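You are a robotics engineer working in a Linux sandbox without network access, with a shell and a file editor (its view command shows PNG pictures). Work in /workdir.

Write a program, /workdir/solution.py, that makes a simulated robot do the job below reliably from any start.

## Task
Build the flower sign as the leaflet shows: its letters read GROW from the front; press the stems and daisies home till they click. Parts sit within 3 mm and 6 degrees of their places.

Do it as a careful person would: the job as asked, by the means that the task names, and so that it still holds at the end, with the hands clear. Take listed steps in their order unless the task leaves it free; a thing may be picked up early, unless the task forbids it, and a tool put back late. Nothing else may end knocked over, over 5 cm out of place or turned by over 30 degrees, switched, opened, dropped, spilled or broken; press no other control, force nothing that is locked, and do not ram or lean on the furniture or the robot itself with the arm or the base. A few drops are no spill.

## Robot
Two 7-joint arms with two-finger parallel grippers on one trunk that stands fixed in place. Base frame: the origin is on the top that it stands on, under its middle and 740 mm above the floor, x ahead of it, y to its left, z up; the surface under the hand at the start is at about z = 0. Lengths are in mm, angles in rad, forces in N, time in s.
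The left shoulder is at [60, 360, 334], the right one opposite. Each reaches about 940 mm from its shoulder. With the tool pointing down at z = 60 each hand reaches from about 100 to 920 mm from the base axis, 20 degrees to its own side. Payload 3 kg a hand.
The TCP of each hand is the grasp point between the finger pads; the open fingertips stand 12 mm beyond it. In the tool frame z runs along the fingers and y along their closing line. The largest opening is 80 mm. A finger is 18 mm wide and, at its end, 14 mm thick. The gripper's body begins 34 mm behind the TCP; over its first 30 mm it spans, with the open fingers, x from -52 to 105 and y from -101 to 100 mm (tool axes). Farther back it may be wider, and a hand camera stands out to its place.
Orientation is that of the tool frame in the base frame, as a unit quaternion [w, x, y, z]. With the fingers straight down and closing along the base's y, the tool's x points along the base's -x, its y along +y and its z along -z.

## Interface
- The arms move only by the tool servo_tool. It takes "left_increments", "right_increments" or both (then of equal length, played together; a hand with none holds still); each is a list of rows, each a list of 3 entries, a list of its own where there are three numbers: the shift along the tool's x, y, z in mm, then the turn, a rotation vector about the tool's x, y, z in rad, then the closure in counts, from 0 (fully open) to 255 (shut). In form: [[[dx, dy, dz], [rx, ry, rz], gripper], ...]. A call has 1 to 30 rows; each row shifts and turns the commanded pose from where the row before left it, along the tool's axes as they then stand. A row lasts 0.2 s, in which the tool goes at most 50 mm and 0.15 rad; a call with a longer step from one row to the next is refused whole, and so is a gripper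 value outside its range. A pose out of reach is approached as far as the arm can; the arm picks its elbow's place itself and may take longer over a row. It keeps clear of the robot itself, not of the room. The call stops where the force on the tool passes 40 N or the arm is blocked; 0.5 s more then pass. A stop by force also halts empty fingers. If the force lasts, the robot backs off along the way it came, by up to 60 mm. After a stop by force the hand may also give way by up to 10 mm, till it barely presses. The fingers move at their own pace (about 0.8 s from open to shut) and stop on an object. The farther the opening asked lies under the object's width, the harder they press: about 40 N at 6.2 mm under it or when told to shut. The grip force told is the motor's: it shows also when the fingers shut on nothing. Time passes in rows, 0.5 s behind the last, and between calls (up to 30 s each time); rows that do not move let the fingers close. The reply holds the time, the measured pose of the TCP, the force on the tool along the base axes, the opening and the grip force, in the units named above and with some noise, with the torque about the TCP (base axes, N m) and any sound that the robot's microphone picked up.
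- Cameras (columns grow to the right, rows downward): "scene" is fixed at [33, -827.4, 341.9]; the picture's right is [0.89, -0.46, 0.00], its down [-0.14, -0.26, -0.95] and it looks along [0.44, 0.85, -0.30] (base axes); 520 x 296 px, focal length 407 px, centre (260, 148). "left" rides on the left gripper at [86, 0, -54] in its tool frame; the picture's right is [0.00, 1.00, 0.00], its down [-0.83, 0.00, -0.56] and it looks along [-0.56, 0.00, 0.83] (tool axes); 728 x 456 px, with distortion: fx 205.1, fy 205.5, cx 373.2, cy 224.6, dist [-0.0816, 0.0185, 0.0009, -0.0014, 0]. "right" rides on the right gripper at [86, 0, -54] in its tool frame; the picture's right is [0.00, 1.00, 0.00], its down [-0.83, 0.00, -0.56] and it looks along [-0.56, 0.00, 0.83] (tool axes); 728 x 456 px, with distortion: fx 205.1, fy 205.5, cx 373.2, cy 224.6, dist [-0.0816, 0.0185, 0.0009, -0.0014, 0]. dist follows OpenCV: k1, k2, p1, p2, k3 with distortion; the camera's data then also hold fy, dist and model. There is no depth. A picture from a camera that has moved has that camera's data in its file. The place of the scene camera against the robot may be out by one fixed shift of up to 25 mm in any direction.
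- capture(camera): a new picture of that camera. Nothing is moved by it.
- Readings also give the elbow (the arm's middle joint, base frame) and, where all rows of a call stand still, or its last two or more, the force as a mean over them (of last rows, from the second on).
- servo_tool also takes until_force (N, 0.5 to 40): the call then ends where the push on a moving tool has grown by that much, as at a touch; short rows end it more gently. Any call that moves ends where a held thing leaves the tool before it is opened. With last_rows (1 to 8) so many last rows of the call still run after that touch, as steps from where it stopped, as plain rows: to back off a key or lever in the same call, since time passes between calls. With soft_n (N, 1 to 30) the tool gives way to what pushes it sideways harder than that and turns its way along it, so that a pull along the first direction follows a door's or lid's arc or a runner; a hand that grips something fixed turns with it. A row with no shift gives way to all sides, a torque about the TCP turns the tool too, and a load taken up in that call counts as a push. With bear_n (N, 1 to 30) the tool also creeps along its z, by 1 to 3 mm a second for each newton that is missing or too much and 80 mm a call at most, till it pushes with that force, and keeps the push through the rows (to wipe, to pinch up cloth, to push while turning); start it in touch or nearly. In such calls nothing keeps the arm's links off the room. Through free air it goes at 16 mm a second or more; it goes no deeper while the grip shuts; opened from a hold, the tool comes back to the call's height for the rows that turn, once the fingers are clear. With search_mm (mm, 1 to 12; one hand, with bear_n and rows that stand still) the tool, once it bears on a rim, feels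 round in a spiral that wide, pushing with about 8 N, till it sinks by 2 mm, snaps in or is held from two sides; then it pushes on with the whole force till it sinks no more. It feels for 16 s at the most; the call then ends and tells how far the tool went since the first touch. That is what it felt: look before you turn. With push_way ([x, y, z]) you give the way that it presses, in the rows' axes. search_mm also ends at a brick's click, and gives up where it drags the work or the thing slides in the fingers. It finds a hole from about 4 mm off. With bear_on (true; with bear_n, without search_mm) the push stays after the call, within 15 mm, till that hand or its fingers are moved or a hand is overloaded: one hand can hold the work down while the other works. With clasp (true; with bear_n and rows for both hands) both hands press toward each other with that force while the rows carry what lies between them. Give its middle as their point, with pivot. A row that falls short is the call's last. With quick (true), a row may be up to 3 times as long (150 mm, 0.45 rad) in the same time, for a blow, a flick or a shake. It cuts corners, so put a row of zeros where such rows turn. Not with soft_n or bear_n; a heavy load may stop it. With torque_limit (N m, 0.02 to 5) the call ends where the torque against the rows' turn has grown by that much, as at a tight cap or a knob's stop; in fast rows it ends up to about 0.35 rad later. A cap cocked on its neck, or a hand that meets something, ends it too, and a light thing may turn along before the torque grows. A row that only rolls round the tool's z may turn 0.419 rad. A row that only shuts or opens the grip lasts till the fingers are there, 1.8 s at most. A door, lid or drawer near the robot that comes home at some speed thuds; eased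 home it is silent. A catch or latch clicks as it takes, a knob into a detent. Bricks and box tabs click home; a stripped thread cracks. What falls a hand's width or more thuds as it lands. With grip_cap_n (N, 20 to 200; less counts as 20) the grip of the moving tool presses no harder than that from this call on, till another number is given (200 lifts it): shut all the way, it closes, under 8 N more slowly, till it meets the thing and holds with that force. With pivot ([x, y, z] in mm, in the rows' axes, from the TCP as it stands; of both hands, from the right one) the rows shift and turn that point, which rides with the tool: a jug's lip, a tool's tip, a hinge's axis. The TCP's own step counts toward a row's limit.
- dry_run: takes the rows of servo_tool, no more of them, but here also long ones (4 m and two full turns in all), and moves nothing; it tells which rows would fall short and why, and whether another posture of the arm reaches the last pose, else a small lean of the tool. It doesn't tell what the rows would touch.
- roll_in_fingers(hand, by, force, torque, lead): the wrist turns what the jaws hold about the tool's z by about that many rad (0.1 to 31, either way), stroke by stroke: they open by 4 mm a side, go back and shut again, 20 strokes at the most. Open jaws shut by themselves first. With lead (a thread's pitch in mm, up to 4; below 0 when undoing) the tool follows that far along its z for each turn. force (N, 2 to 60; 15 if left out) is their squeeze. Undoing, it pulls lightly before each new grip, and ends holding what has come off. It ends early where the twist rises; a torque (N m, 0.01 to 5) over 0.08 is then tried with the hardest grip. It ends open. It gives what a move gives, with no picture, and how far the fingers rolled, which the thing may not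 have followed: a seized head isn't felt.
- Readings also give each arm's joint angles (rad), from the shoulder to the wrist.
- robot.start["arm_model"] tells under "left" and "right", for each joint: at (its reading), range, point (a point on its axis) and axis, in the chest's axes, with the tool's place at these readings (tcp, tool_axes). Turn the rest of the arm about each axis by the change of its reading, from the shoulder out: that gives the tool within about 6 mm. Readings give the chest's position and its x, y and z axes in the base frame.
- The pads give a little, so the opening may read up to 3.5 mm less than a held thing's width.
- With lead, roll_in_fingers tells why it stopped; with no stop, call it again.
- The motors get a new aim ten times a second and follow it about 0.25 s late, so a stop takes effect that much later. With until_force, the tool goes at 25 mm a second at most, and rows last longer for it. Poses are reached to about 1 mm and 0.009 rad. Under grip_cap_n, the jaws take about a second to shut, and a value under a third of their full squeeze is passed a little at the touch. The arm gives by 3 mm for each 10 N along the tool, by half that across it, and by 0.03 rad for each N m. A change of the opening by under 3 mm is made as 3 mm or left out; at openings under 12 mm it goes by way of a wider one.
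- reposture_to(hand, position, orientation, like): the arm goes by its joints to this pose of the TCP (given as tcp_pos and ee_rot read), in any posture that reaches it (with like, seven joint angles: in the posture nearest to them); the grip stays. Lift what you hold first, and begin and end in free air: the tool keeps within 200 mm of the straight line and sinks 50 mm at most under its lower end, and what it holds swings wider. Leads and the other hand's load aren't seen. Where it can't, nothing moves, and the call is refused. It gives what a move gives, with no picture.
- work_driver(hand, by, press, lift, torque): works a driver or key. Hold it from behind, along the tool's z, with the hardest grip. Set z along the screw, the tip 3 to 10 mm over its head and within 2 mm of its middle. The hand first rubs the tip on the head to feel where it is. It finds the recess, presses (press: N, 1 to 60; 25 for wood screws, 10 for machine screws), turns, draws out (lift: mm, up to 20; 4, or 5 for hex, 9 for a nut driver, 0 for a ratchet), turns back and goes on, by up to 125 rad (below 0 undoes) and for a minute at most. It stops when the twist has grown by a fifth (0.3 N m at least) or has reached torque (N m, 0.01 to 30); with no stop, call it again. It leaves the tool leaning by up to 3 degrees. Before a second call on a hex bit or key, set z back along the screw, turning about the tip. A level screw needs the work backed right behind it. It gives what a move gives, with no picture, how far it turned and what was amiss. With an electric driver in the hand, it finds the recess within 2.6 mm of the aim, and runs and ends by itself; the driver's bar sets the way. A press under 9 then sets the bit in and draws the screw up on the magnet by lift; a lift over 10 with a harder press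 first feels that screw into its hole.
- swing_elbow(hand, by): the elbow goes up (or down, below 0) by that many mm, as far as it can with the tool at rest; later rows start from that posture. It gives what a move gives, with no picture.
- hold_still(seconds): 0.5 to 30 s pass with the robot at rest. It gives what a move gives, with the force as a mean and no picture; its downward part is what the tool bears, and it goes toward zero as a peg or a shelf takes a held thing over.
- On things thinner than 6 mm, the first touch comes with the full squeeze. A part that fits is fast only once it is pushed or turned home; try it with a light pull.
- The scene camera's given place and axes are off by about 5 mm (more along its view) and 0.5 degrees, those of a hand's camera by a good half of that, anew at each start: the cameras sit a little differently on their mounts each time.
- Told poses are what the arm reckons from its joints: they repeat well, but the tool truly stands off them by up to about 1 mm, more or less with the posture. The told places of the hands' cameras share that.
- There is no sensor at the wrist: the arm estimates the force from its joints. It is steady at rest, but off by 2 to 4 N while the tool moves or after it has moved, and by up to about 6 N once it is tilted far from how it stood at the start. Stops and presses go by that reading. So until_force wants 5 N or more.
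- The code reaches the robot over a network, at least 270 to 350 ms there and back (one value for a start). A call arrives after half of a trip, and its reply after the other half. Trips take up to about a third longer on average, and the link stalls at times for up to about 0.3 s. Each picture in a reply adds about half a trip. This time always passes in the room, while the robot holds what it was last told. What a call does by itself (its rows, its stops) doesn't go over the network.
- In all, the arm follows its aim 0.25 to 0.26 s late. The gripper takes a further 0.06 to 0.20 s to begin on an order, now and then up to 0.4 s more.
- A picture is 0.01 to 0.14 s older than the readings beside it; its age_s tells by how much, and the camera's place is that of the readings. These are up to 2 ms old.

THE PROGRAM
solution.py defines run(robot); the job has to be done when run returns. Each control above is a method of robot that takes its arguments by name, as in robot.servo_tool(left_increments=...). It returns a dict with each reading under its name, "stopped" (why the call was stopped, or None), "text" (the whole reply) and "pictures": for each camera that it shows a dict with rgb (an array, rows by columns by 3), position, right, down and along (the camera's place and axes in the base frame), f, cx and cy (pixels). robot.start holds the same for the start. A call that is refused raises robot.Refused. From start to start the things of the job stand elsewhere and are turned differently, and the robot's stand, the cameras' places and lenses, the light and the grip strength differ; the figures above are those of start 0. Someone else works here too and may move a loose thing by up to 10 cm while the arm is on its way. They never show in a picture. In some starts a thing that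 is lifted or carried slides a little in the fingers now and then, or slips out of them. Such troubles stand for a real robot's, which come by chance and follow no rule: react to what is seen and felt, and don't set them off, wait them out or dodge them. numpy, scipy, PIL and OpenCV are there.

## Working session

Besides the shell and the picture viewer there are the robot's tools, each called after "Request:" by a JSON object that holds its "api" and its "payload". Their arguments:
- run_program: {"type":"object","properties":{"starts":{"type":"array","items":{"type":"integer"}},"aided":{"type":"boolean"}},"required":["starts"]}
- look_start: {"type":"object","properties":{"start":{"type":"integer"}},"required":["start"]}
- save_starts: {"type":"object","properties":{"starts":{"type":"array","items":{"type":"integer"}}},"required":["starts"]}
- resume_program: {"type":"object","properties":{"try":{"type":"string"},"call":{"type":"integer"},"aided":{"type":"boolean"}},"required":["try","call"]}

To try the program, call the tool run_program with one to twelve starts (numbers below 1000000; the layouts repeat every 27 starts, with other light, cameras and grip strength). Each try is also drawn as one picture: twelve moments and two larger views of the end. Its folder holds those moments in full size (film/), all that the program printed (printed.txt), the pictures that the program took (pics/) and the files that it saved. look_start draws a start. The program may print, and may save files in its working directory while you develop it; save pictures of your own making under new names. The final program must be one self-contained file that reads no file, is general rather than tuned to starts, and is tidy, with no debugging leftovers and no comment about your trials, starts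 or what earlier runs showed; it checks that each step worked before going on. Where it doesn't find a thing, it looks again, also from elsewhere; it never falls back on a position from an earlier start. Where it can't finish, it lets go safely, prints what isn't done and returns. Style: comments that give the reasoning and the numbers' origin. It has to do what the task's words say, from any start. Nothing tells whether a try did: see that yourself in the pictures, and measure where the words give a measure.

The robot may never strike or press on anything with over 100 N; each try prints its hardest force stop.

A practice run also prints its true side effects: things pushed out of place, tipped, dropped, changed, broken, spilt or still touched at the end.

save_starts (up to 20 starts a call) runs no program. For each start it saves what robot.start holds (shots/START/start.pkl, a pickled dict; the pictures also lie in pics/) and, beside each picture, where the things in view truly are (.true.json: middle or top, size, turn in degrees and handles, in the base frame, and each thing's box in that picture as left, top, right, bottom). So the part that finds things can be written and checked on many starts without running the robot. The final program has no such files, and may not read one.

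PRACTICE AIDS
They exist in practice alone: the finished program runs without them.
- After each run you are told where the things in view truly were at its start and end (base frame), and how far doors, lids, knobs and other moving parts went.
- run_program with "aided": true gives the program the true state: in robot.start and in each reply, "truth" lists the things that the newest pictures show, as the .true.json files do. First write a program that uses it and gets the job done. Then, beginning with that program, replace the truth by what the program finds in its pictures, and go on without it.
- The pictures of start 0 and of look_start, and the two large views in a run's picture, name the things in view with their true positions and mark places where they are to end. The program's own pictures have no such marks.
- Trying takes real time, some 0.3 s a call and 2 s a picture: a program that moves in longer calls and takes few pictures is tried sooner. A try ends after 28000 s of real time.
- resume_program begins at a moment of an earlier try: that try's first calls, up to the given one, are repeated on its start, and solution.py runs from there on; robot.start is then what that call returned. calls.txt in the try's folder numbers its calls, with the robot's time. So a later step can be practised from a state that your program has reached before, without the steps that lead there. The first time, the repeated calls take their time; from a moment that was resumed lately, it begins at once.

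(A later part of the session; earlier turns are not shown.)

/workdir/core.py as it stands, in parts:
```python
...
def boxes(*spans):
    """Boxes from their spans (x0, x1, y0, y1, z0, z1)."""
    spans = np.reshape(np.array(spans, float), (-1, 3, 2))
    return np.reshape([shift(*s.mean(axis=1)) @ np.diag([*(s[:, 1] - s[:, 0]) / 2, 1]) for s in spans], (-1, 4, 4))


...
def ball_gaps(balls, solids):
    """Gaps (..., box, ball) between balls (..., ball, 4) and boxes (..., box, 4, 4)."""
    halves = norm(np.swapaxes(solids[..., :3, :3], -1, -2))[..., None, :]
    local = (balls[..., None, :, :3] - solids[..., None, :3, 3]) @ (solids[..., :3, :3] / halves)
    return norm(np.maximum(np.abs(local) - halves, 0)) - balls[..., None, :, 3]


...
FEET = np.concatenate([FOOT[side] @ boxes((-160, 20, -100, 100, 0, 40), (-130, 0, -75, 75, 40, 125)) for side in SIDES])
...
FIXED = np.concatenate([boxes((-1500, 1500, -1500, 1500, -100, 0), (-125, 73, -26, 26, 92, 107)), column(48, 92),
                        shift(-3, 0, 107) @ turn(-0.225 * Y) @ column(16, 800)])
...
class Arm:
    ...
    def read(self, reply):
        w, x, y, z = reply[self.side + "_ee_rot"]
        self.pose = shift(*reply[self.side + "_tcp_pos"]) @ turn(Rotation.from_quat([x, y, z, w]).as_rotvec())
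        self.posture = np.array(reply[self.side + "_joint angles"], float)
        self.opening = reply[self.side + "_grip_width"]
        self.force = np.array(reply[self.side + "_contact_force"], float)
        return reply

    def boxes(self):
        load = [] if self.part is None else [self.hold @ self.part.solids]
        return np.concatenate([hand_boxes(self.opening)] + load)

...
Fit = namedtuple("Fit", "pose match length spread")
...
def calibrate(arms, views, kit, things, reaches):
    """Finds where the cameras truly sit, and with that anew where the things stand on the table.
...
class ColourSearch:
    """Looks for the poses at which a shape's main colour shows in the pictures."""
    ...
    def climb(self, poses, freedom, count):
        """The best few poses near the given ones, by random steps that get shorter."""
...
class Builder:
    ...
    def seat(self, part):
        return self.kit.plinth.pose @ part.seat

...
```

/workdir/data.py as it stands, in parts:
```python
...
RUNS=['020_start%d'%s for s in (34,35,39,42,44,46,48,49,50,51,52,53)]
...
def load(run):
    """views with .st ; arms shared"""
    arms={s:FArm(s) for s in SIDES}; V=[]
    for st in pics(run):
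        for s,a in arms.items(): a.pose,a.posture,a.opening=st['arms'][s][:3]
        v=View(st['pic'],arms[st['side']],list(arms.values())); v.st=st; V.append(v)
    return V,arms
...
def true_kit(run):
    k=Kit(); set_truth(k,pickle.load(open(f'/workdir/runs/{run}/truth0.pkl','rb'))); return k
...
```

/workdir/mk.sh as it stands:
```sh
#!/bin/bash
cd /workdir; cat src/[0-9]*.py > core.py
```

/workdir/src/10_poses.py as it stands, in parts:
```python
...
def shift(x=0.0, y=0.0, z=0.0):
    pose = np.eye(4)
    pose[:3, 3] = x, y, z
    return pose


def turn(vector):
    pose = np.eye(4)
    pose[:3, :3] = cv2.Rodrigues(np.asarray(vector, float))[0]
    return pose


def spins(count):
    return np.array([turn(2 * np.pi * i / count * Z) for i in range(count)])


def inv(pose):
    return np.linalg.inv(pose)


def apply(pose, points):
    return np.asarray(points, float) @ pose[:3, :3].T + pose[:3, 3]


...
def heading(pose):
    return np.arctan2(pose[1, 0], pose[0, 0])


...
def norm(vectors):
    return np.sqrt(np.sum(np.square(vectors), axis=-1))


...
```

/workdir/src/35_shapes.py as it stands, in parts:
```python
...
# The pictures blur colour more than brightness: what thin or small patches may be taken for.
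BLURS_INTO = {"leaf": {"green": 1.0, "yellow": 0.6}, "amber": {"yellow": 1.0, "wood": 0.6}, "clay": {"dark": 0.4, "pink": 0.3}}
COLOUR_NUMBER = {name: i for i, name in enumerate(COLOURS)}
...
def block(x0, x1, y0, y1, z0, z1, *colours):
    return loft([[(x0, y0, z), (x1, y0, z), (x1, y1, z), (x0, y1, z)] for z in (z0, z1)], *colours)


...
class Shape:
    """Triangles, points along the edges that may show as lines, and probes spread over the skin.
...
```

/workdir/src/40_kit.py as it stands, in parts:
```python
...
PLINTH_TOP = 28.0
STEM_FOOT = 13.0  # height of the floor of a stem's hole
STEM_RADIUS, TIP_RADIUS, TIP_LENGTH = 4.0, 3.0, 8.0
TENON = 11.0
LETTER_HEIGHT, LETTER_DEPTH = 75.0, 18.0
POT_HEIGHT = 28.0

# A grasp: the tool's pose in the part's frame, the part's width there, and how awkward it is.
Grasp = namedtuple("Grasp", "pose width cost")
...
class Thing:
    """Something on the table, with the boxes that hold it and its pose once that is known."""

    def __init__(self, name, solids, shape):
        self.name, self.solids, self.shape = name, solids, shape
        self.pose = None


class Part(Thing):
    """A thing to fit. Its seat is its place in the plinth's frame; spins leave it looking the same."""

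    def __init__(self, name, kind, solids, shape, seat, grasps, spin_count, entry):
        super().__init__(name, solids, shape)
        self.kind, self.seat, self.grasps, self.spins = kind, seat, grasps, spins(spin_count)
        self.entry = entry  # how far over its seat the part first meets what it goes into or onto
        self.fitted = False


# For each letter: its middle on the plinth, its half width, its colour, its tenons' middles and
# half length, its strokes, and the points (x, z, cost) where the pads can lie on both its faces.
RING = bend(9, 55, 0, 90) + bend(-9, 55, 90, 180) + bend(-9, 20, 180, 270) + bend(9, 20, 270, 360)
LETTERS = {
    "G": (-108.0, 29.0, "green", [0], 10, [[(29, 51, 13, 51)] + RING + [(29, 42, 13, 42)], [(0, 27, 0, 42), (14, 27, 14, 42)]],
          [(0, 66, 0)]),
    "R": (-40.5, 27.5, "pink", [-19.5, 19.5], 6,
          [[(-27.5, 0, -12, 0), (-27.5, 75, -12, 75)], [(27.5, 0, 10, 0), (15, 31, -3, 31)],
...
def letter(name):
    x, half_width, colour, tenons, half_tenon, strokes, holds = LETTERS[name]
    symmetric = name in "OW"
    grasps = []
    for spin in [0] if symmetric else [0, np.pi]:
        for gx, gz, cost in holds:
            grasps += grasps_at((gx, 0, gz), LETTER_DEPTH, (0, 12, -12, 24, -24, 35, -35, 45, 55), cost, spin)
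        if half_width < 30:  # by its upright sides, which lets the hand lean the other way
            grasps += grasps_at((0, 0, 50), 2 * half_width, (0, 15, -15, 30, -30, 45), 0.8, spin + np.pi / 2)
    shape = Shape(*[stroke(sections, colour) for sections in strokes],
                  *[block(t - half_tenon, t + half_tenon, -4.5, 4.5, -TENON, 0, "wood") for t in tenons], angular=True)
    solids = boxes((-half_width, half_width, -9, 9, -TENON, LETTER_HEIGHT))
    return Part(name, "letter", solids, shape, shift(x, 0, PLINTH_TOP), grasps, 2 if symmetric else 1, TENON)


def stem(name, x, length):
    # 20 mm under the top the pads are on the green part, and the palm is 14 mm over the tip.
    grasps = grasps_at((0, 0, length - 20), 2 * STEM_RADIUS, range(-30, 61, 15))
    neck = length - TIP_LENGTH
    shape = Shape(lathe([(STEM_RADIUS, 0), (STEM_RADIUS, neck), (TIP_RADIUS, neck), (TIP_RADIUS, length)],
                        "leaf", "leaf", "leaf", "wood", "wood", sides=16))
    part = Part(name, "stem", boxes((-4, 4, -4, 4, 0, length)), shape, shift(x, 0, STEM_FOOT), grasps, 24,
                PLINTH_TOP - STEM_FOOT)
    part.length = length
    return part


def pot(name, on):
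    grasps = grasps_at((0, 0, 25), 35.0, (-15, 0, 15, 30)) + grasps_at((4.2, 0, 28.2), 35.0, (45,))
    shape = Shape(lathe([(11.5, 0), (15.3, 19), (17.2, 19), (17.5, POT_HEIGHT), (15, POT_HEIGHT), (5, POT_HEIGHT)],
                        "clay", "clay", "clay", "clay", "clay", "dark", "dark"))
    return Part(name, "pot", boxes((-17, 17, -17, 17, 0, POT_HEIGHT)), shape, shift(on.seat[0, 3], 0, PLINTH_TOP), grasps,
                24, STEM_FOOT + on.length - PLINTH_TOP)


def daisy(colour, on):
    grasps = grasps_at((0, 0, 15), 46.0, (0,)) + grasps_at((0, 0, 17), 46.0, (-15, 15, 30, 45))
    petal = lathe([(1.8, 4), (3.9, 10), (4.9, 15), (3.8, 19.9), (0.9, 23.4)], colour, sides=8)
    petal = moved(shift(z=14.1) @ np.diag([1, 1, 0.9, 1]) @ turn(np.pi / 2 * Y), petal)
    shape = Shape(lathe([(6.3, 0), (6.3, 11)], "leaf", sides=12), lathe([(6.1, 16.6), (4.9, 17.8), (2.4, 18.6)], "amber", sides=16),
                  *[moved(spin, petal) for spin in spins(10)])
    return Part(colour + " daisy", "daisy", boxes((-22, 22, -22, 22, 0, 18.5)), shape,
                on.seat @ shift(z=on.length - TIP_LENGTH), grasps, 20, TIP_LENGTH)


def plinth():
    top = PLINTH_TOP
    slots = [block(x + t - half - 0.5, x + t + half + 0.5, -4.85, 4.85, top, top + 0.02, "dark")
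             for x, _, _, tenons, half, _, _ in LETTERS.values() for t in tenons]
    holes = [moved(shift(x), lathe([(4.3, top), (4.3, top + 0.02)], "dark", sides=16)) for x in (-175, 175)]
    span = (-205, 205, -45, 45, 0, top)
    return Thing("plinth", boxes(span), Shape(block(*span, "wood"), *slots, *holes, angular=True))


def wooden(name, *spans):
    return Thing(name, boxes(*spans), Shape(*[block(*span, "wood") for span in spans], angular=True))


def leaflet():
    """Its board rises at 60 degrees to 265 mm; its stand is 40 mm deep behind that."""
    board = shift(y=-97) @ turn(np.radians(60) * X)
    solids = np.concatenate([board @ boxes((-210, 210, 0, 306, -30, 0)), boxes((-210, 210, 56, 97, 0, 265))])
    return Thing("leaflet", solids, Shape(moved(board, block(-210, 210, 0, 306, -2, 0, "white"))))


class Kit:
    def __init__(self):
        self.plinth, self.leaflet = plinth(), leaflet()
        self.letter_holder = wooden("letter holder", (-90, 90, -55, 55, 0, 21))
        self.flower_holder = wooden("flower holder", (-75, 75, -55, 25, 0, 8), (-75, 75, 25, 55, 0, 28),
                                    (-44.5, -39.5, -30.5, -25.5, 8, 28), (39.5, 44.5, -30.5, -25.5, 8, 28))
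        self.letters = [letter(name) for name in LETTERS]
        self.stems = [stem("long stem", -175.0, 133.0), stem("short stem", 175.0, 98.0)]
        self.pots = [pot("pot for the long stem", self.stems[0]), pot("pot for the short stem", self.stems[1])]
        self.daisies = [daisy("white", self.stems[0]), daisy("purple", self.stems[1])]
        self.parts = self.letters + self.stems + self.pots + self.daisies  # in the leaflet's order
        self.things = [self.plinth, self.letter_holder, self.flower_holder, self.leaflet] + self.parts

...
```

```bash
cd /workdir; python3 - <<'E'
s=open('src/40_kit.py').read()
s=s.replace('''    """Something on the table, with the boxes that hold it and its pose once that is known."""

    def __init__(self, name, solids, shape):
        self.name, self.solids, self.shape = name, solids, shape
        self.pose = None
''','''    """Something on the table, with the boxes that hold it and its pose once that is known.

    Its twins are turns that change its looks only in the details; its rests are the ways it can
    stand or lie, each free to be shifted and turned on the table.
    """

    def __init__(self, name, solids, shape, twins=spins(1)):
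        self.name, self.solids, self.shape, self.twins = name, solids, shape, twins
        self.rests = [np.eye(4)]
        self.pose = None
        self.last_place = None  # where it was when it was lost from sight

    def middle(self):
        return apply(self.pose, self.shape.middle)

    def lose(self):
        if self.pose is not None:
            self.last_place, self.pose = self.middle(), None

    def tipped(self, *turns):
        """Rests on the table after these turns, each given in degrees."""
        poses = [turn(np.radians(degrees)) for degrees in turns]
        return [shift(z=-apply(pose, self.shape.triangles)[..., 2].min()) @ pose for pose in poses]
''')
s=s.replace('''        self.fitted = False
''','''        self.fitted = False
        self.facing_known = True
''')
s=s.replace('''    return Part(name, "letter", solids, shape, shift(x, 0, PLINTH_TOP), grasps, 2 if symmetric else 1, TENON)
''','''    part = Part(name, "letter", solids, shape, shift(x, 0, PLINTH_TOP), grasps, 2 if symmetric else 1, TENON)
    part.twins = spins(1 if symmetric else 2)
    part.rests = [shift(z=HOLDER_TOP)] + part.tipped(90 * X, -90 * X, 90 * Y, -90 * Y, 180 * X)
    return part
''')
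s=s.replace('''    part.length = length
''','''    part.length = length
    part.rests = [shift(z=HOLDER_PLATE)] + part.tipped(90 * X)
''')
s=s.replace('''    return Part(name, "pot", boxes((-17, 17, -17, 17, 0, POT_HEIGHT)), shape, shift(on.seat[0, 3], 0, PLINTH_TOP), grasps,
                24, STEM_FOOT + on.length - PLINTH_TOP)
''','''    part = Part(name, "pot", boxes((-17, 17, -17, 17, 0, POT_HEIGHT)), shape, shift(on.seat[0, 3], 0, PLINTH_TOP), grasps,
                24, STEM_FOOT + on.length - PLINTH_TOP)
    part.rests += part.tipped(78 * X, 180 * X)
    return part
''')
s=s.replace('''    return Part(colour + " daisy", "daisy", boxes((-22, 22, -22, 22, 0, 18.5)), shape,
                on.seat @ shift(z=on.length - TIP_LENGTH), grasps, 20, TIP_LENGTH)
''','''    part = Part(colour + " daisy", "daisy", boxes((-22, 22, -22, 22, 0, 18.5)), shape,
                on.seat @ shift(z=on.length - TIP_LENGTH), grasps, 20, TIP_LENGTH)
    part.twins = spins(30)[:3]
    part.rests += part.tipped(38 * X, 180 * X)
    return part
''')
s=s.replace('*slots, *holes, angular=True))','*slots, *holes, angular=True), spins(2))')
a=s.index('def wooden('); b=s.index('def leaflet')
s=s[:a]+'''def letter_holder():
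    """A board with two grooves for the tenons."""
    rails = [block(-90, 90, y0, y1, 0, HOLDER_TOP, "wood") for y0, y1 in ((-55, -40.3), (-29.7, 29.7), (40.3, 55))]
    return Thing("letter holder", boxes((-90, 90, -55, 55, 0, HOLDER_TOP)),
                 Shape(*rails, block(-90, 90, -41, 41, 0, 9, "wood"), angular=True))


def flower_holder():
    """A plate with a bar that has holes for the stems, and two pegs."""
    spans = [(-75, 75, -55, 25, 0, HOLDER_PLATE), (-75, 75, 25, 55, 0, 28),
             (-44.5, -39.5, -30.5, -25.5, 8, 28), (39.5, 44.5, -30.5, -25.5, 8, 28)]
    return Thing("flower holder", boxes(*spans), Shape(*[block(*span, "wood") for span in spans], angular=True), spins(2))


'''+s[b:]
a=s.index('        self.letter_holder = wooden('); b=s.index('        self.letters = ')
s=s[:a]+'        self.letter_holder, self.flower_holder = letter_holder(), flower_holder()\n'+s[b:]
s=s.replace('POT_HEIGHT = 28.0\n','POT_HEIGHT = 28.0\nHOLDER_TOP, HOLDER_PLATE = 21.0, 8.0  # the heights at which letters and stems stand in their holders\n')
open('src/40_kit.py','w').write(s)
s=open('src/35_shapes.py').read()
s=s.replace('"clay": {"dark": 0.4, "pink": 0.3}}','"clay": {"dark": 0.4, "pink": 0.3},\n               "wood": {"yellow": 0.3, "clay": 0.3}}')
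open('src/35_shapes.py','w').write(s)
E
cat > src/75_sight.py <<'E'
# --------------------------------------------------------------------------------------------
# Knowing where the things are.
# --------------------------------------------------------------------------------------------

# A true pose has a match of 0.3 to 0.7, as not every edge has contrast; a wrong one under 0.2.
FOUND = 0.24
FLAT = np.array([1.0, 1, 0, 0, 0, 1])
RESTING = np.array([8, 8, 0.3, 0.015, 0.015, 0.2])  # a part leans a little in its holder
STANDING = np.array([8, 8, 0.01, 1e-4, 1e-4, 0.2])
ANYHOW = np.array([8, 8, 8, 0.3, 0.3, 0.3])


class Sight:
    def __init__(self, kit, arms):
        self.kit, self.arms = kit, arms

    def solids(self, but):
        for arm in self.arms:
            if arm.part is not None:
                arm.part.pose = arm.pose @ arm.hold
        return self.kit.solids(but=[but])

    def fit(self, thing, pose, views, spreads, reaches=(8, 4, 2)):
        return fit(thing.shape, pose, views, self.solids(thing), spreads, reaches)

    def is_taken(self, thing, poses):
        """Whether each pose would put the thing's middle into something else."""
        middles = np.column_stack([poses[:, :3] @ [*thing.shape.middle, 1], np.zeros(len(poses))])
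        return ball_gaps(middles, np.concatenate([FEET, FIXED[1:], *self.solids(thing)])).min(axis=0) < 2

    def find(self, thing, views, rests, near=None, radius=np.inf):
        """The best fit that the pictures offer for the thing, or None. Its own pose is not used."""
        search = ColourSearch(thing.shape, views, self.solids(thing))
        seeds = search.seeds(np.array(rests), 900)
        middles = seeds[:, :3] @ [*thing.shape.middle, 1]
        on_top = (middles[:, 0] > -130) & (middles[:, 0] < 720) & (np.abs(middles[:, 1]) < 1000)
        seeds = seeds[on_top & ~self.is_taken(thing, seeds) & (near is None or norm((middles - near)[:, :2]) < radius)]
        is_part = isinstance(thing, Part)
        best = Fit(None, 0.0, 0, None)
        for freedom, spreads in ((FLAT, RESTING), (np.ones(6), ANYHOW)) if is_part else ((FLAT, STANDING),):
            for pose in search.climb(seeds, freedom, 4):
                for twin in thing.twins:
                    found = self.fit(thing, pose @ twin, views, spreads)
                    found = found._replace(match=found.match * min(1, found.length / 60) * (0.88 if freedom.all() else 1))
                    if found.match > best.match and not self.is_taken(thing, found.pose[None])[0]:
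                        best = found
            if best.match > 0.38:
                break
        return best if best.match > FOUND else None

    def find_lost(self, views, fallen):
        """Looks for all that has no pose, the plainest things first. Parts may have fallen, or not."""
        kit = self.kit
        in_holder = {kit.letter_holder: kit.letters[:3], kit.flower_holder: kit.stems}
        for thing in [kit.leaflet, kit.plinth, *kit.letters[:3], *kit.stems, *in_holder, kit.letters[3], *kit.pots, *kit.daisies]:
            if thing.pose is not None:
                continue
            near, radius = thing.last_place, np.inf if isinstance(thing, Part) else 150
            contents = [part.middle() for part in in_holder.get(thing, []) if part.pose is not None and not part.fitted]
            if near is None and contents:
                near, radius = np.mean(contents, axis=0), 75
            elif near is None and thing in in_holder:
                continue  # one holder looks too much like the other
            elif thing is kit.letters[3] and not fallen:  # its blue is nearly that of the table
                if kit.letter_holder.pose is None:
                    continue
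                near, radius = kit.letter_holder.middle(), 90
            found = self.find(thing, views, thing.rests if fallen else thing.rests[:1], near, radius)
            if found:
                thing.pose = found.pose
                if thing is kit.plinth:
                    calibrate(self.arms, views, kit, [thing], (16, 10, 6, 3, 2, 2))
                elif thing in kit.letters:
                    thing.facing_known = len(thing.twins) == 1


E
./mk.sh; cat > t19.py <<'E'
from data import *
import time,sys,core
class A2(FArm): pass
for run in [RUNS[int(a)] for a in sys.argv[1].split(',')]:
    V,arms=load(run); V=V[:6]; T=true_kit(run); k=Kit(); 
    for a in arms.values(): a.part=None
    S=Sight(k,list(arms.values())); M={}; old=S.find
    def f(th,*a,**kw):
        r=old(th,*a,**kw); M[th.name]=r; return r
    S.find=f; t=time.time(); S.find_lost(V,False); out=[]
    for th in k.things:
        same=[q for q in T.things if q.pose is not None and (q.name==th.name or getattr(th,'kind','') in('pot','daisy') and getattr(q,'kind','')==th.kind)]
        if th.pose is None: out.append('%s MISSING'%th.name); continue
        q=min(same,key=lambda q:norm(q.pose[:2,3]-th.pose[:2,3])); d=norm(q.middle()-th.middle()); y=abs(np.degrees(heading(inv(q.pose)@th.pose)))
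        tilt=np.degrees(np.arccos(th.pose[2,2]))
        out.append('%s %.2f %.1f'%(th.name[:2]+th.name[-2:] if len(th.name)>1 else th.name,M[th.name].match,d)+('/%.0f'%y if y>2 and (th.name in('G','R','plinth','leaflet','flower holder')) else '')+(' T%.0f'%tilt if tilt>3 else ''))
    print(run[-2:],'%.0fs'%(time.time()-t),'|'.join(out),flush=True)
E
export OMP_NUM_THREADS=1; python3 t19.py 0,1,2,3,4,5 > o1.txt & python3 t19.py 6,7,8,9,10,11 > o2.txt; wait; cat o1.txt o2.txt
```

```text
34 11s plth 0.45 0.3|leer 0.36 1.1|fler 0.47 0.6|leet 0.37 3.0|G 0.41 0.4|R 0.53 1.2|O 0.49 0.7|W 0.32 0.2|loem 0.46 0.4|shem 0.35 0.3|poem 0.45 0.5|poem 0.45 0.8|whsy 0.57 0.3|pusy 0.46 0.5
35 9s plth 0.40 0.4|letter holder MISSING|fler 0.49 1.0|leet 0.37 3.9|G 0.48 1.4|R 0.43 1.1|O 0.41 1.3|W MISSING|loem 0.47 1.5|shem 0.34 1.7|poem 0.44 1.6|poem 0.38 1.1|whsy 0.58 1.8|pusy 0.42 1.6
39 16s plinth MISSING|letter holder MISSING|flower holder MISSING|leaflet MISSING|G 0.27 9.4 T7|R MISSING|O MISSING|W MISSING|loem 0.27 766.0|short stem MISSING|poem 0.27 3.9|poem 0.24 7.8 T38|whsy 0.33 2.9|purple daisy MISSING
42 14s plth 0.29 0.6|leer 0.38 1.2|fler 0.39 1.1|leet 0.34 3.0|G 0.44 1.0|R 0.40 1.1|O 0.29 1.0|W 0.34 1.2|loem 0.35 2.1|shem 0.33 1.6|poem 0.37 1.7|poem 0.36 2.2|white daisy MISSING|pusy 0.34 1.3
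44 12s plth 0.45 0.6|leer 0.40 0.9|fler 0.44 0.4|leet 0.48 1.1|G 0.43 0.3/179|R 0.44 0.9|O 0.33 1.0|W 0.39 1.4|loem 0.44 1.3|shem 0.39 1.4|poem 0.44 0.3|poem 0.40 0.5|white daisy MISSING|pusy 0.42 0.7
46 11s plth 0.41 0.7|leer 0.34 0.7|fler 0.45 0.5|leet 0.39 2.4|G 0.52 0.4|R 0.41 1.1|O 0.39 0.5|W 0.35 0.4|loem 0.40 1.1|short stem MISSING|poem 0.39 0.7|poem 0.39 0.3|whsy 0.49 0.2|pusy 0.38 0.2
48 12s plth 0.47 0.6|leer 0.42 0.3|fler 0.49 1.1|leet 0.43 1.8|G 0.45 0.5|R 0.44 0.6|O 0.35 1.5|W 0.29 0.3|loem 0.38 0.7|short stem MISSING|poem 0.45 1.0|poem 0.42 0.9|whsy 0.54 1.1|pusy 0.43 0.9
49 12s plth 0.28 0.9|letter holder MISSING|fler 0.42 0.5|leet 0.32 1.7|G 0.52 1.1|R 0.47 0.8|O 0.38 0.7|W MISSING|loem 0.44 1.3|shem 0.36 1.1|poem 0.46 0.5|poem 0.44 0.5|whsy 0.59 0.4|pusy 0.43 0.6 T5
50 10s plth 0.44 1.1|letter holder MISSING|fler 0.43 1.2|leet 0.40 1.7|G 0.52 1.3|R 0.46 0.8|O 0.38 0.8|W MISSING|loem 0.44 1.6|shem 0.39 1.8|poem 0.45 1.4|poem 0.41 0.6|whsy 0.56 0.9|pusy 0.41 0.6
51 14s plth 0.38 0.8|letter holder MISSING|fler 0.45 1.4|leet 0.32 0.9|G 0.37 0.7|R 0.34 1.0|O 0.33 0.5|W MISSING|loem 0.36 1.3|shem 0.34 0.2|poem 0.37 0.5|poem 0.34 0.4|whsy 0.48 0.6|pusy 0.38 1.2
52 10s plth 0.39 1.5|leer 0.43 0.7|fler 0.49 1.1|leet 0.49 1.0|G 0.53 1.5|R 0.50 1.1|O 0.37 0.6|W 0.44 1.2|loem 0.40 1.3|shem 0.38 1.6|poem 0.45 1.8|poem 0.44 2.1|whsy 0.64 1.1|pusy 0.48 1.1
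53 10s plth 0.44 1.1|letter holder MISSING|fler 0.41 1.7|leet 0.44 2.9|G 0.40 0.4|R 0.45 1.5|O 0.38 1.7|W MISSING|loem 0.44 1.2|shem 0.34 1.6|poem 0.42 2.0|poem 0.39 1.0|whsy 0.56 1.5|pusy 0.43 1.4
```

```bash
cd /workdir; ls; wc -l src/*.py; cat build.sh mk.sh
```

```text
C.pkl
__pycache__
bd.py
build.sh
cal0.pkl
cal0.py
cols.pkl
core.py
data.py
devlog.py
e1.py
e2.py
e3.py
e3lib.py
e4.py
e5.py
e6.py
e7.py
e8.py
e9.py
geo.py
guard.pkl
kin.py
lib0.py
mk.sh
mont.py
o1.txt
o2.txt
pics
runs
shots
sl.sh
solution.py
src
start0
t1.py
t10.py
t11.py
t12.py
t13.py
t14.py
t15.py
t16.py
t17.py
t18.py
t19.py
t2.py
t3.py
t4.py
t5.py
t6.py
t7.py
t8.py
t9.py
t_dbg.py
t_guard.py
t_guard2.py
t_guard3.py
t_guard4.py
t_guard5.py
t_ik.py
t_legs.py
t_ov.py
t_plan.py
t_reach.py
t_ref.py
tab.py
tab2.py
truthkit.py
v
   86 src/10_poses.py
   96 src/20_kinematics.py
  117 src/30_room.py
  115 src/35_shapes.py
  174 src/40_kit.py
  114 src/50_reach.py
   78 src/60_arm.py
  155 src/65_view.py
  152 src/70_fit.py
   77 src/72_search.py
   76 src/75_sight.py
  143 src/80_job.py
 1383 total
#!/bin/bash
# usage: build.sh [tail files]
cd /workdir; cat src/[0-9]*.py "$@" > solution.py; python3 -m py_compile solution.py && wc -l solution.py
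#!/bin/bash
cd /workdir; cat src/[0-9]*.py > core.py
```

```bash
cd /workdir; cat src/0*.py src/10_poses.py src/20_kinematics.py src/30_room.py
```

```text
import functools
import itertools
from collections import namedtuple

import cv2
import numpy as np
from scipy.optimize import least_squares
from scipy.sparse.csgraph import dijkstra
from scipy.spatial.transform import Rotation

SIDES = ("left", "right")
OTHER = {"left": "right", "right": "left"}


class Trouble(Exception):
    """A step did not work; its text says what was seen or felt."""


# --------------------------------------------------------------------------------------------
# Poses are 4 x 4 matrices, in mm and rad.
# --------------------------------------------------------------------------------------------

X, Y, Z = np.eye(3)
DOWN = np.diag([-1.0, 1.0, -1.0, 1.0])  # fingers straight down, closing along y


def shift(x=0.0, y=0.0, z=0.0):
    pose = np.eye(4)
    pose[:3, 3] = x, y, z
    return pose


def turn(vector):
    pose = np.eye(4)
    pose[:3, :3] = cv2.Rodrigues(np.asarray(vector, float))[0]
    return pose


def spins(count):
    return np.array([turn(2 * np.pi * i / count * Z) for i in range(count)])


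def inv(pose):
    return np.linalg.inv(pose)


def apply(pose, points):
    return np.asarray(points, float) @ pose[:3, :3].T + pose[:3, 3]


def turn_vector(pose):
    return Rotation.from_matrix(pose[..., :3, :3]).as_rotvec()


def heading(pose):
    return np.arctan2(pose[1, 0], pose[0, 0])


def on_table(x, y, yaw, z=0.0):
    return shift(x, y, z) @ turn(yaw * Z)


def norm(vectors):
    return np.sqrt(np.sum(np.square(vectors), axis=-1))


def unit(vectors):
    return vectors / np.maximum(norm(vectors), 1e-9)[..., None]


def dot(a, b):
    return np.sum(a * b, axis=-1)


def between(a, b, part):
    """The pose that far along the straight way from a to b."""
    pose = a @ turn(part * turn_vector(inv(a) @ b))
    pose[:3, 3] = a[:3, 3] + part * (b[:3, 3] - a[:3, 3])
    return pose


def apart(a, b):
    """Distance and angle between two poses."""
    return norm(a[:3, 3] - b[:3, 3]), norm(turn_vector(inv(a) @ b))


# --------------------------------------------------------------------------------------------
# Kinematics. The joint axes in robot.start["arm_model"] are those of a Franka arm; these are its
# link lengths as modified Denavit-Hartenberg rows (a, d, sine of the twist).
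# --------------------------------------------------------------------------------------------

LINKS = [(0, 334, 0), (0, 0, -1), (0, 316, 1), (82.5, 0, 1), (-82.5, 384, -1), (0, 0, 1), (88, 0, 1)]
TOOL = shift(z=207) @ np.diag([-1.0, -1.0, 1.0, 1.0])
FOOT = {"left": shift(60, 360), "right": shift(60, -360)}
# Link angle = reading * SIGN + ZERO.
SIGN = {"left": np.array([-1.0, 1, -1, -1, -1, -1, -1]), "right": np.array([1.0, 1, 1, -1, 1, -1, 1])}
ZERO = np.array([0, 0, 0, 0, 0, np.pi, 0])
LOWEST = np.array([-2.862, -1.728, -2.862, 0.105, -2.862, -0.576, -3.648])
HIGHEST = np.array([2.862, 1.728, 2.862, 3.037, 2.862, 3.124, 2.077])
ROLLS = np.linspace(LOWEST[6] + 0.1, HIGHEST[6] - 0.1, 64)  # the spare freedom, in 5 degree steps


def link_frames(side, postures):
    """For each posture the frames of the foot, of the seven links and of the tool."""
    angles = np.atleast_2d(postures) * SIGN[side] + ZERO
    frames = np.empty((len(angles), 9, 4, 4))
    frames[:, 0] = FOOT[side]
    for i, (a, d, twist) in enumerate(LINKS):
        joint = np.tile(np.eye(4), (len(angles), 1, 1))
        joint[:, 0, 0] = joint[:, 1, 1] = np.cos(angles[:, i])
        joint[:, 1, 0] = np.sin(angles[:, i])
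        joint[:, 0, 1] = -joint[:, 1, 0]
        flat = 1 - abs(twist)
        link = np.array([[1, 0, 0, a], [0, flat, -twist, -twist * d], [0, twist, flat, flat * d], [0, 0, 0, 1]])
        frames[:, i + 1] = frames[:, i] @ link @ joint
    frames[:, 8] = frames[:, 7] @ TOOL
    return frames


def tool_pose(side, posture):
    return link_frames(side, posture)[0, 8]


def joint_room(postures):
    return np.minimum(postures - LOWEST, HIGHEST - postures)


def postures_for(side, poses):
    """All postures that reach the tool poses, and for each the number of its pose.

    With the last joint given, the wrist's middle is known; its distance from the shoulder gives
    the elbow's angle, and the wrist and the shoulder then have two solutions each.
    """
    flange = inv(FOOT[side] @ shift(z=LINKS[0][1])) @ np.asarray(poses) @ inv(TOOL)
    number = np.repeat(np.arange(len(flange)), len(ROLLS))
    t7 = np.tile(ROLLS * SIGN[side][6], len(flange))[:, None]
    x7, y7, z7, origin = np.moveaxis(flange[number, :3], 2, 0)
    x6, y6 = np.cos(t7) * x7 - np.sin(t7) * y7, -z7
    wrist = origin - 88 * x6
    upper, fore = np.hypot(316, 82.5), np.hypot(384, 82.5)
    found = []
    with np.errstate(invalid="ignore", divide="ignore"):
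        t4 = -np.arccos((dot(wrist, wrist) - upper ** 2 - fore ** 2) / (2 * upper * fore))[:, None]
        t4 -= np.arctan(82.5 / 316) + np.arctan(82.5 / 384)
        across = 316 * np.sin(t4) + 82.5 * np.cos(t4) - 82.5  # the wrist in the elbow's axes
        along = 316 * np.cos(t4) - 82.5 * np.sin(t4) + 384
        u, v = dot(wrist, x6)[:, None], dot(wrist, y6)[:, None]
        for wrist_way, shoulder_way in itertools.product((1, -1), repeat=2):
            t6 = np.arctan2(u, v) + wrist_way * np.arccos(along / np.hypot(u, v))
            x5, z5 = np.cos(t6) * x6 - np.sin(t6) * y6, np.sin(t6) * x6 + np.cos(t6) * y6
            x4 = (wrist - along * z5) / across
            t5 = np.arctan2(-dot(x5, np.cross(x4, z5)), dot(x5, x4))
            x3, z3 = np.cos(t4) * x4 - np.sin(t4) * z5, np.sin(t4) * x4 + np.cos(t4) * z5
            t2 = shoulder_way * np.arccos(z3[:, 2])
            t1 = np.arctan2(shoulder_way * z3[:, 1], shoulder_way * z3[:, 0])
            z2 = np.stack([-np.sin(t1), np.cos(t1), 0 * t1], axis=1)
            t3 = np.arctan2(dot(x3, z2), dot(x3, np.cross(z2, z3)))
            found.append(np.column_stack([t1, t2, t3, t4, t5, t6, t7]))
        postures = ((np.concatenate(found) - ZERO) * SIGN[side] - LOWEST) % (2 * np.pi) + LOWEST
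        good = np.all(joint_room(postures) > 0, axis=1)
    return postures[good], np.tile(number, 4)[good]


def follow(side, postures, poses):
    """Where the joints go when each tool is led to a nearby pose with the least joint motion.

    Returns the postures and whether each got there.
    """
    postures = np.array(postures)
    for _ in range(6):
        frames = link_frames(side, postures)
        tool = frames[:, 8]
        # 200 mm a radian makes turns and shifts count about alike.
        miss = np.hstack([(poses[..., :3, 3] - tool[:, :3, 3]) / 200,
                          turn_vector(poses[..., :3, :3] @ tool[:, :3, :3].transpose(0, 2, 1))])
        axes = frames[:, 1:8, :3, 2] * SIGN[side][:, None]
        rates = np.concatenate([np.cross(axes, tool[:, None, :3, 3] - frames[:, 1:8, :3, 3]) / 200, axes], axis=2)
        pull = np.linalg.solve(rates.transpose(0, 2, 1) @ rates + 1e-3 * np.eye(6), miss[..., None])
        postures += np.clip((rates @ pull)[..., 0], -0.3, 0.3)
    return postures, norm(miss) < 2e-3


# --------------------------------------------------------------------------------------------
# Clearances. A box is a pose whose axes are as long as its half sides; a ball is (x, y, z, r).
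# --------------------------------------------------------------------------------------------

FAR = 40.0  # gaps wider than this are not told apart


def boxes(*spans):
    """Boxes from their spans (x0, x1, y0, y1, z0, z1)."""
    spans = np.reshape(np.array(spans, float), (-1, 3, 2))
    return np.reshape([shift(*s.mean(axis=1)) @ np.diag([*(s[:, 1] - s[:, 0]) / 2, 1]) for s in spans], (-1, 4, 4))


def column(radius, height, count=4):
    """So many boxes that together make an upright prism with twice as many sides."""
    side = radius * np.tan(np.pi / 2 / count)
    return spins(2 * count)[:count] @ boxes((-radius, radius, -side, side, 0, height))


def ball_gaps(balls, solids):
    """Gaps (..., box, ball) between balls (..., ball, 4) and boxes (..., box, 4, 4)."""
    halves = norm(np.swapaxes(solids[..., :3, :3], -1, -2))[..., None, :]
    local = (balls[..., None, :, :3] - solids[..., None, :3, 3]) @ (solids[..., :3, :3] / halves)
    return norm(np.maximum(np.abs(local) - halves, 0)) - balls[..., None, :, 3]


def box_gaps(moving, fixed):
    """For each set of boxes in moving the least gap to the fixed ones, by separating axes."""
    hulls = np.concatenate([moving[..., :3, 3], norm(norm(moving[..., :3, :3]))[..., None]], axis=-1)
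    case, j, i = np.nonzero(ball_gaps(hulls, fixed) < FAR)
    a, b = moving[case, i, :3], fixed[j, :3]
    edges = np.concatenate([a[..., :3], b[..., :3]], axis=2)
    ways = unit(edges.transpose(0, 2, 1))
    axes = unit(np.concatenate([ways, np.cross(ways[:, :3, None], ways[:, None, 3:]).reshape(-1, 9, 3)], axis=1))
    gaps = np.abs(axes @ (a - b)[..., 3:])[..., 0] - np.abs(axes @ edges).sum(axis=2)
    least = np.full(len(moving), FAR)
    np.minimum.at(least, case, np.where(norm(axes) > 0.5, gaps, -np.inf).max(axis=1))
    return least


# The gripper in its tool frame, measured from the other hand's pictures: the body in two steps,
# the small box opposite the camera, the camera and its stalk.
PALM = boxes((-22, 22, -101, 101, -50, -34), (-30, 30, -101, 101, -110, -50), (-52, -28, -16, 16, -82, -46),
             (75, 111, -20, 20, -83, -48), (30, 75, -15, 15, -100, -72))
# Balls that cover the right arm's links, each in its link's frame: (link, x, y, z, r).
LIMBS = np.array([
    (0, 0, 0, 60, 75), (0, -60, 0, 60, 70), (0, 0, 0, 10, 78),
    (1, 0, -80, 0, 55), (1, 0, -30, 0, 60), (1, 0, 0, -60, 57), (1, 0, 0, -120, 57), (1, 0, 0, -170, 57),
    (2, 0, 0, 30, 60), (2, 0, 0, 80, 55), (2, 0, -60, 20, 57), (2, 0, -120, 0, 57), (2, 0, -170, 0, 57),
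    (3, 0, 0, -60, 50), (3, 0, 0, -100, 57), (3, 82, 60, 0, 52), (3, 82, 20, 0, 55),
    (4, 0, 0, 20, 55), (4, 0, 0, 60, 52), (4, -82, 95, 0, 57), (4, -82, 60, 0, 55),
    (5, 0, 55, 0, 55), (5, 0, 75, 0, 50), (5, 0, 0, -220, 57), (5, 0, 50, -180, 50), (5, 0, 80, -140, 30),
    (5, 0, 88, -95, 30), (5, 0, 95, -50, 30),
    (6, 0, 0, 10, 48), (6, 88, 30, 0, 48), (6, 88, -10, 0, 48),
    (7, 0, 0, 70, 44), (7, 0, -40, 70, 25), (7, 0, -70, 70, 22)], float)
LINK = LIMBS[:, 0].astype(int)
# The left arm is the mirror image: that flips z in links 2, 4 and 6, and y in the others.
MIRROR = {"right": 1.0, "left": np.where(np.isin(LINK, (2, 4, 6))[:, None], [1, 1, -1], [1, -1, 1])}
FEET = np.concatenate([FOOT[side] @ boxes((-160, 20, -100, 100, 0, 40), (-130, 0, -75, 75, 40, 125)) for side in SIDES])
# The robot keeps its hands out of a drum round each foot; dry runs show how large it is.
GUARDS = np.concatenate([FOOT[side] @ column(96, 144, 8) for side in SIDES])
# What never moves: the table, and the mast between the arms with its foot, its plate and its
# pole, which leans back by 0.225 rad.
FIXED = np.concatenate([boxes((-1500, 1500, -1500, 1500, -100, 0), (-125, 73, -26, 26, 92, 107)), column(48, 92),
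                        shift(-3, 0, 107) @ turn(-0.225 * Y) @ column(16, 800)])

# Least gaps asked for, in mm. The robot guards itself with a few mm, so the first is a bit more.
SELF_GAP, ARM_GAP, TRAVEL_GAP, WORK_GAP = 9.0, 15.0, 16.0, 1.5


def hand_boxes(opening):
    """The gripper at an opening. A finger is 14 mm thick at its end and 26 mm at its root."""
    y = opening / 2
    fingers = boxes((-10, 10, y, y + 16, -5, 12), (-10, 10, y, y + 26, -34, -5),
                    (-10, 10, -y - 16, -y, -5, 12), (-10, 10, -y - 26, -y, -34, -5))
    return np.concatenate([PALM, fingers])


def limb_balls(side, frames):
    frames = frames[:, LINK]
    middles = (frames[..., :3, :3] @ (LIMBS[:, 1:4] * MIRROR[side])[..., None])[..., 0] + frames[..., :3, 3]
    return np.concatenate([middles, np.broadcast_to(LIMBS[:, 4:], (len(frames), len(LIMBS), 1))], axis=2)


def gaps_between(balls, others):
    return norm(balls[..., :, None, :3] - others[..., None, :, :3]) - balls[..., :, None, 3] - others[..., None, :, 3]


class Room:
    """What one arm has to keep clear of: the things on the table and the rest of the robot."""

    def __init__(self, side, things, other_posture, other_hand):
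        self.side = side
        self.things = np.concatenate([FIXED, *things])
        frames = link_frames(OTHER[side], other_posture)
        self.balls = limb_balls(OTHER[side], frames)[0]
        self.solids = frames[0, 8] @ other_hand

    def hand_gap(self, poses, hand):
        """The gap from the hand's boxes to the things, at each tool pose."""
        return box_gaps(np.asarray(poses)[:, None] @ hand, self.things)

    def arm_slack(self, postures, hand):
        """By how much each posture keeps more than the least gaps, that of hand to things aside."""
        frames = link_frames(self.side, postures)
        balls, hand = limb_balls(self.side, frames), frames[:, 8, None] @ hand
        moving = balls[:, LINK >= 2]
        robot = [gaps_between(balls[:, LINK <= 2], balls[:, LINK >= 5]), gaps_between(moving, self.balls),
                 ball_gaps(balls[:, LINK <= 5], hand), ball_gaps(self.balls, hand), ball_gaps(moving, self.solids)]
        own = np.min([gaps.min(axis=(1, 2)) for gaps in robot] + [box_gaps(hand, np.concatenate([self.solids, GUARDS]))], axis=0)
        return np.minimum(own - SELF_GAP, ball_gaps(moving, self.things).min(axis=(1, 2)) - ARM_GAP)

    def travel_slack(self, postures, hand, extra=0.0):
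        poses = link_frames(self.side, postures)[:, 8]
        return np.minimum(self.arm_slack(postures, hand), self.hand_gap(poses, hand) - TRAVEL_GAP - extra)

cat: 'src/0*.py': No such file or directory
```

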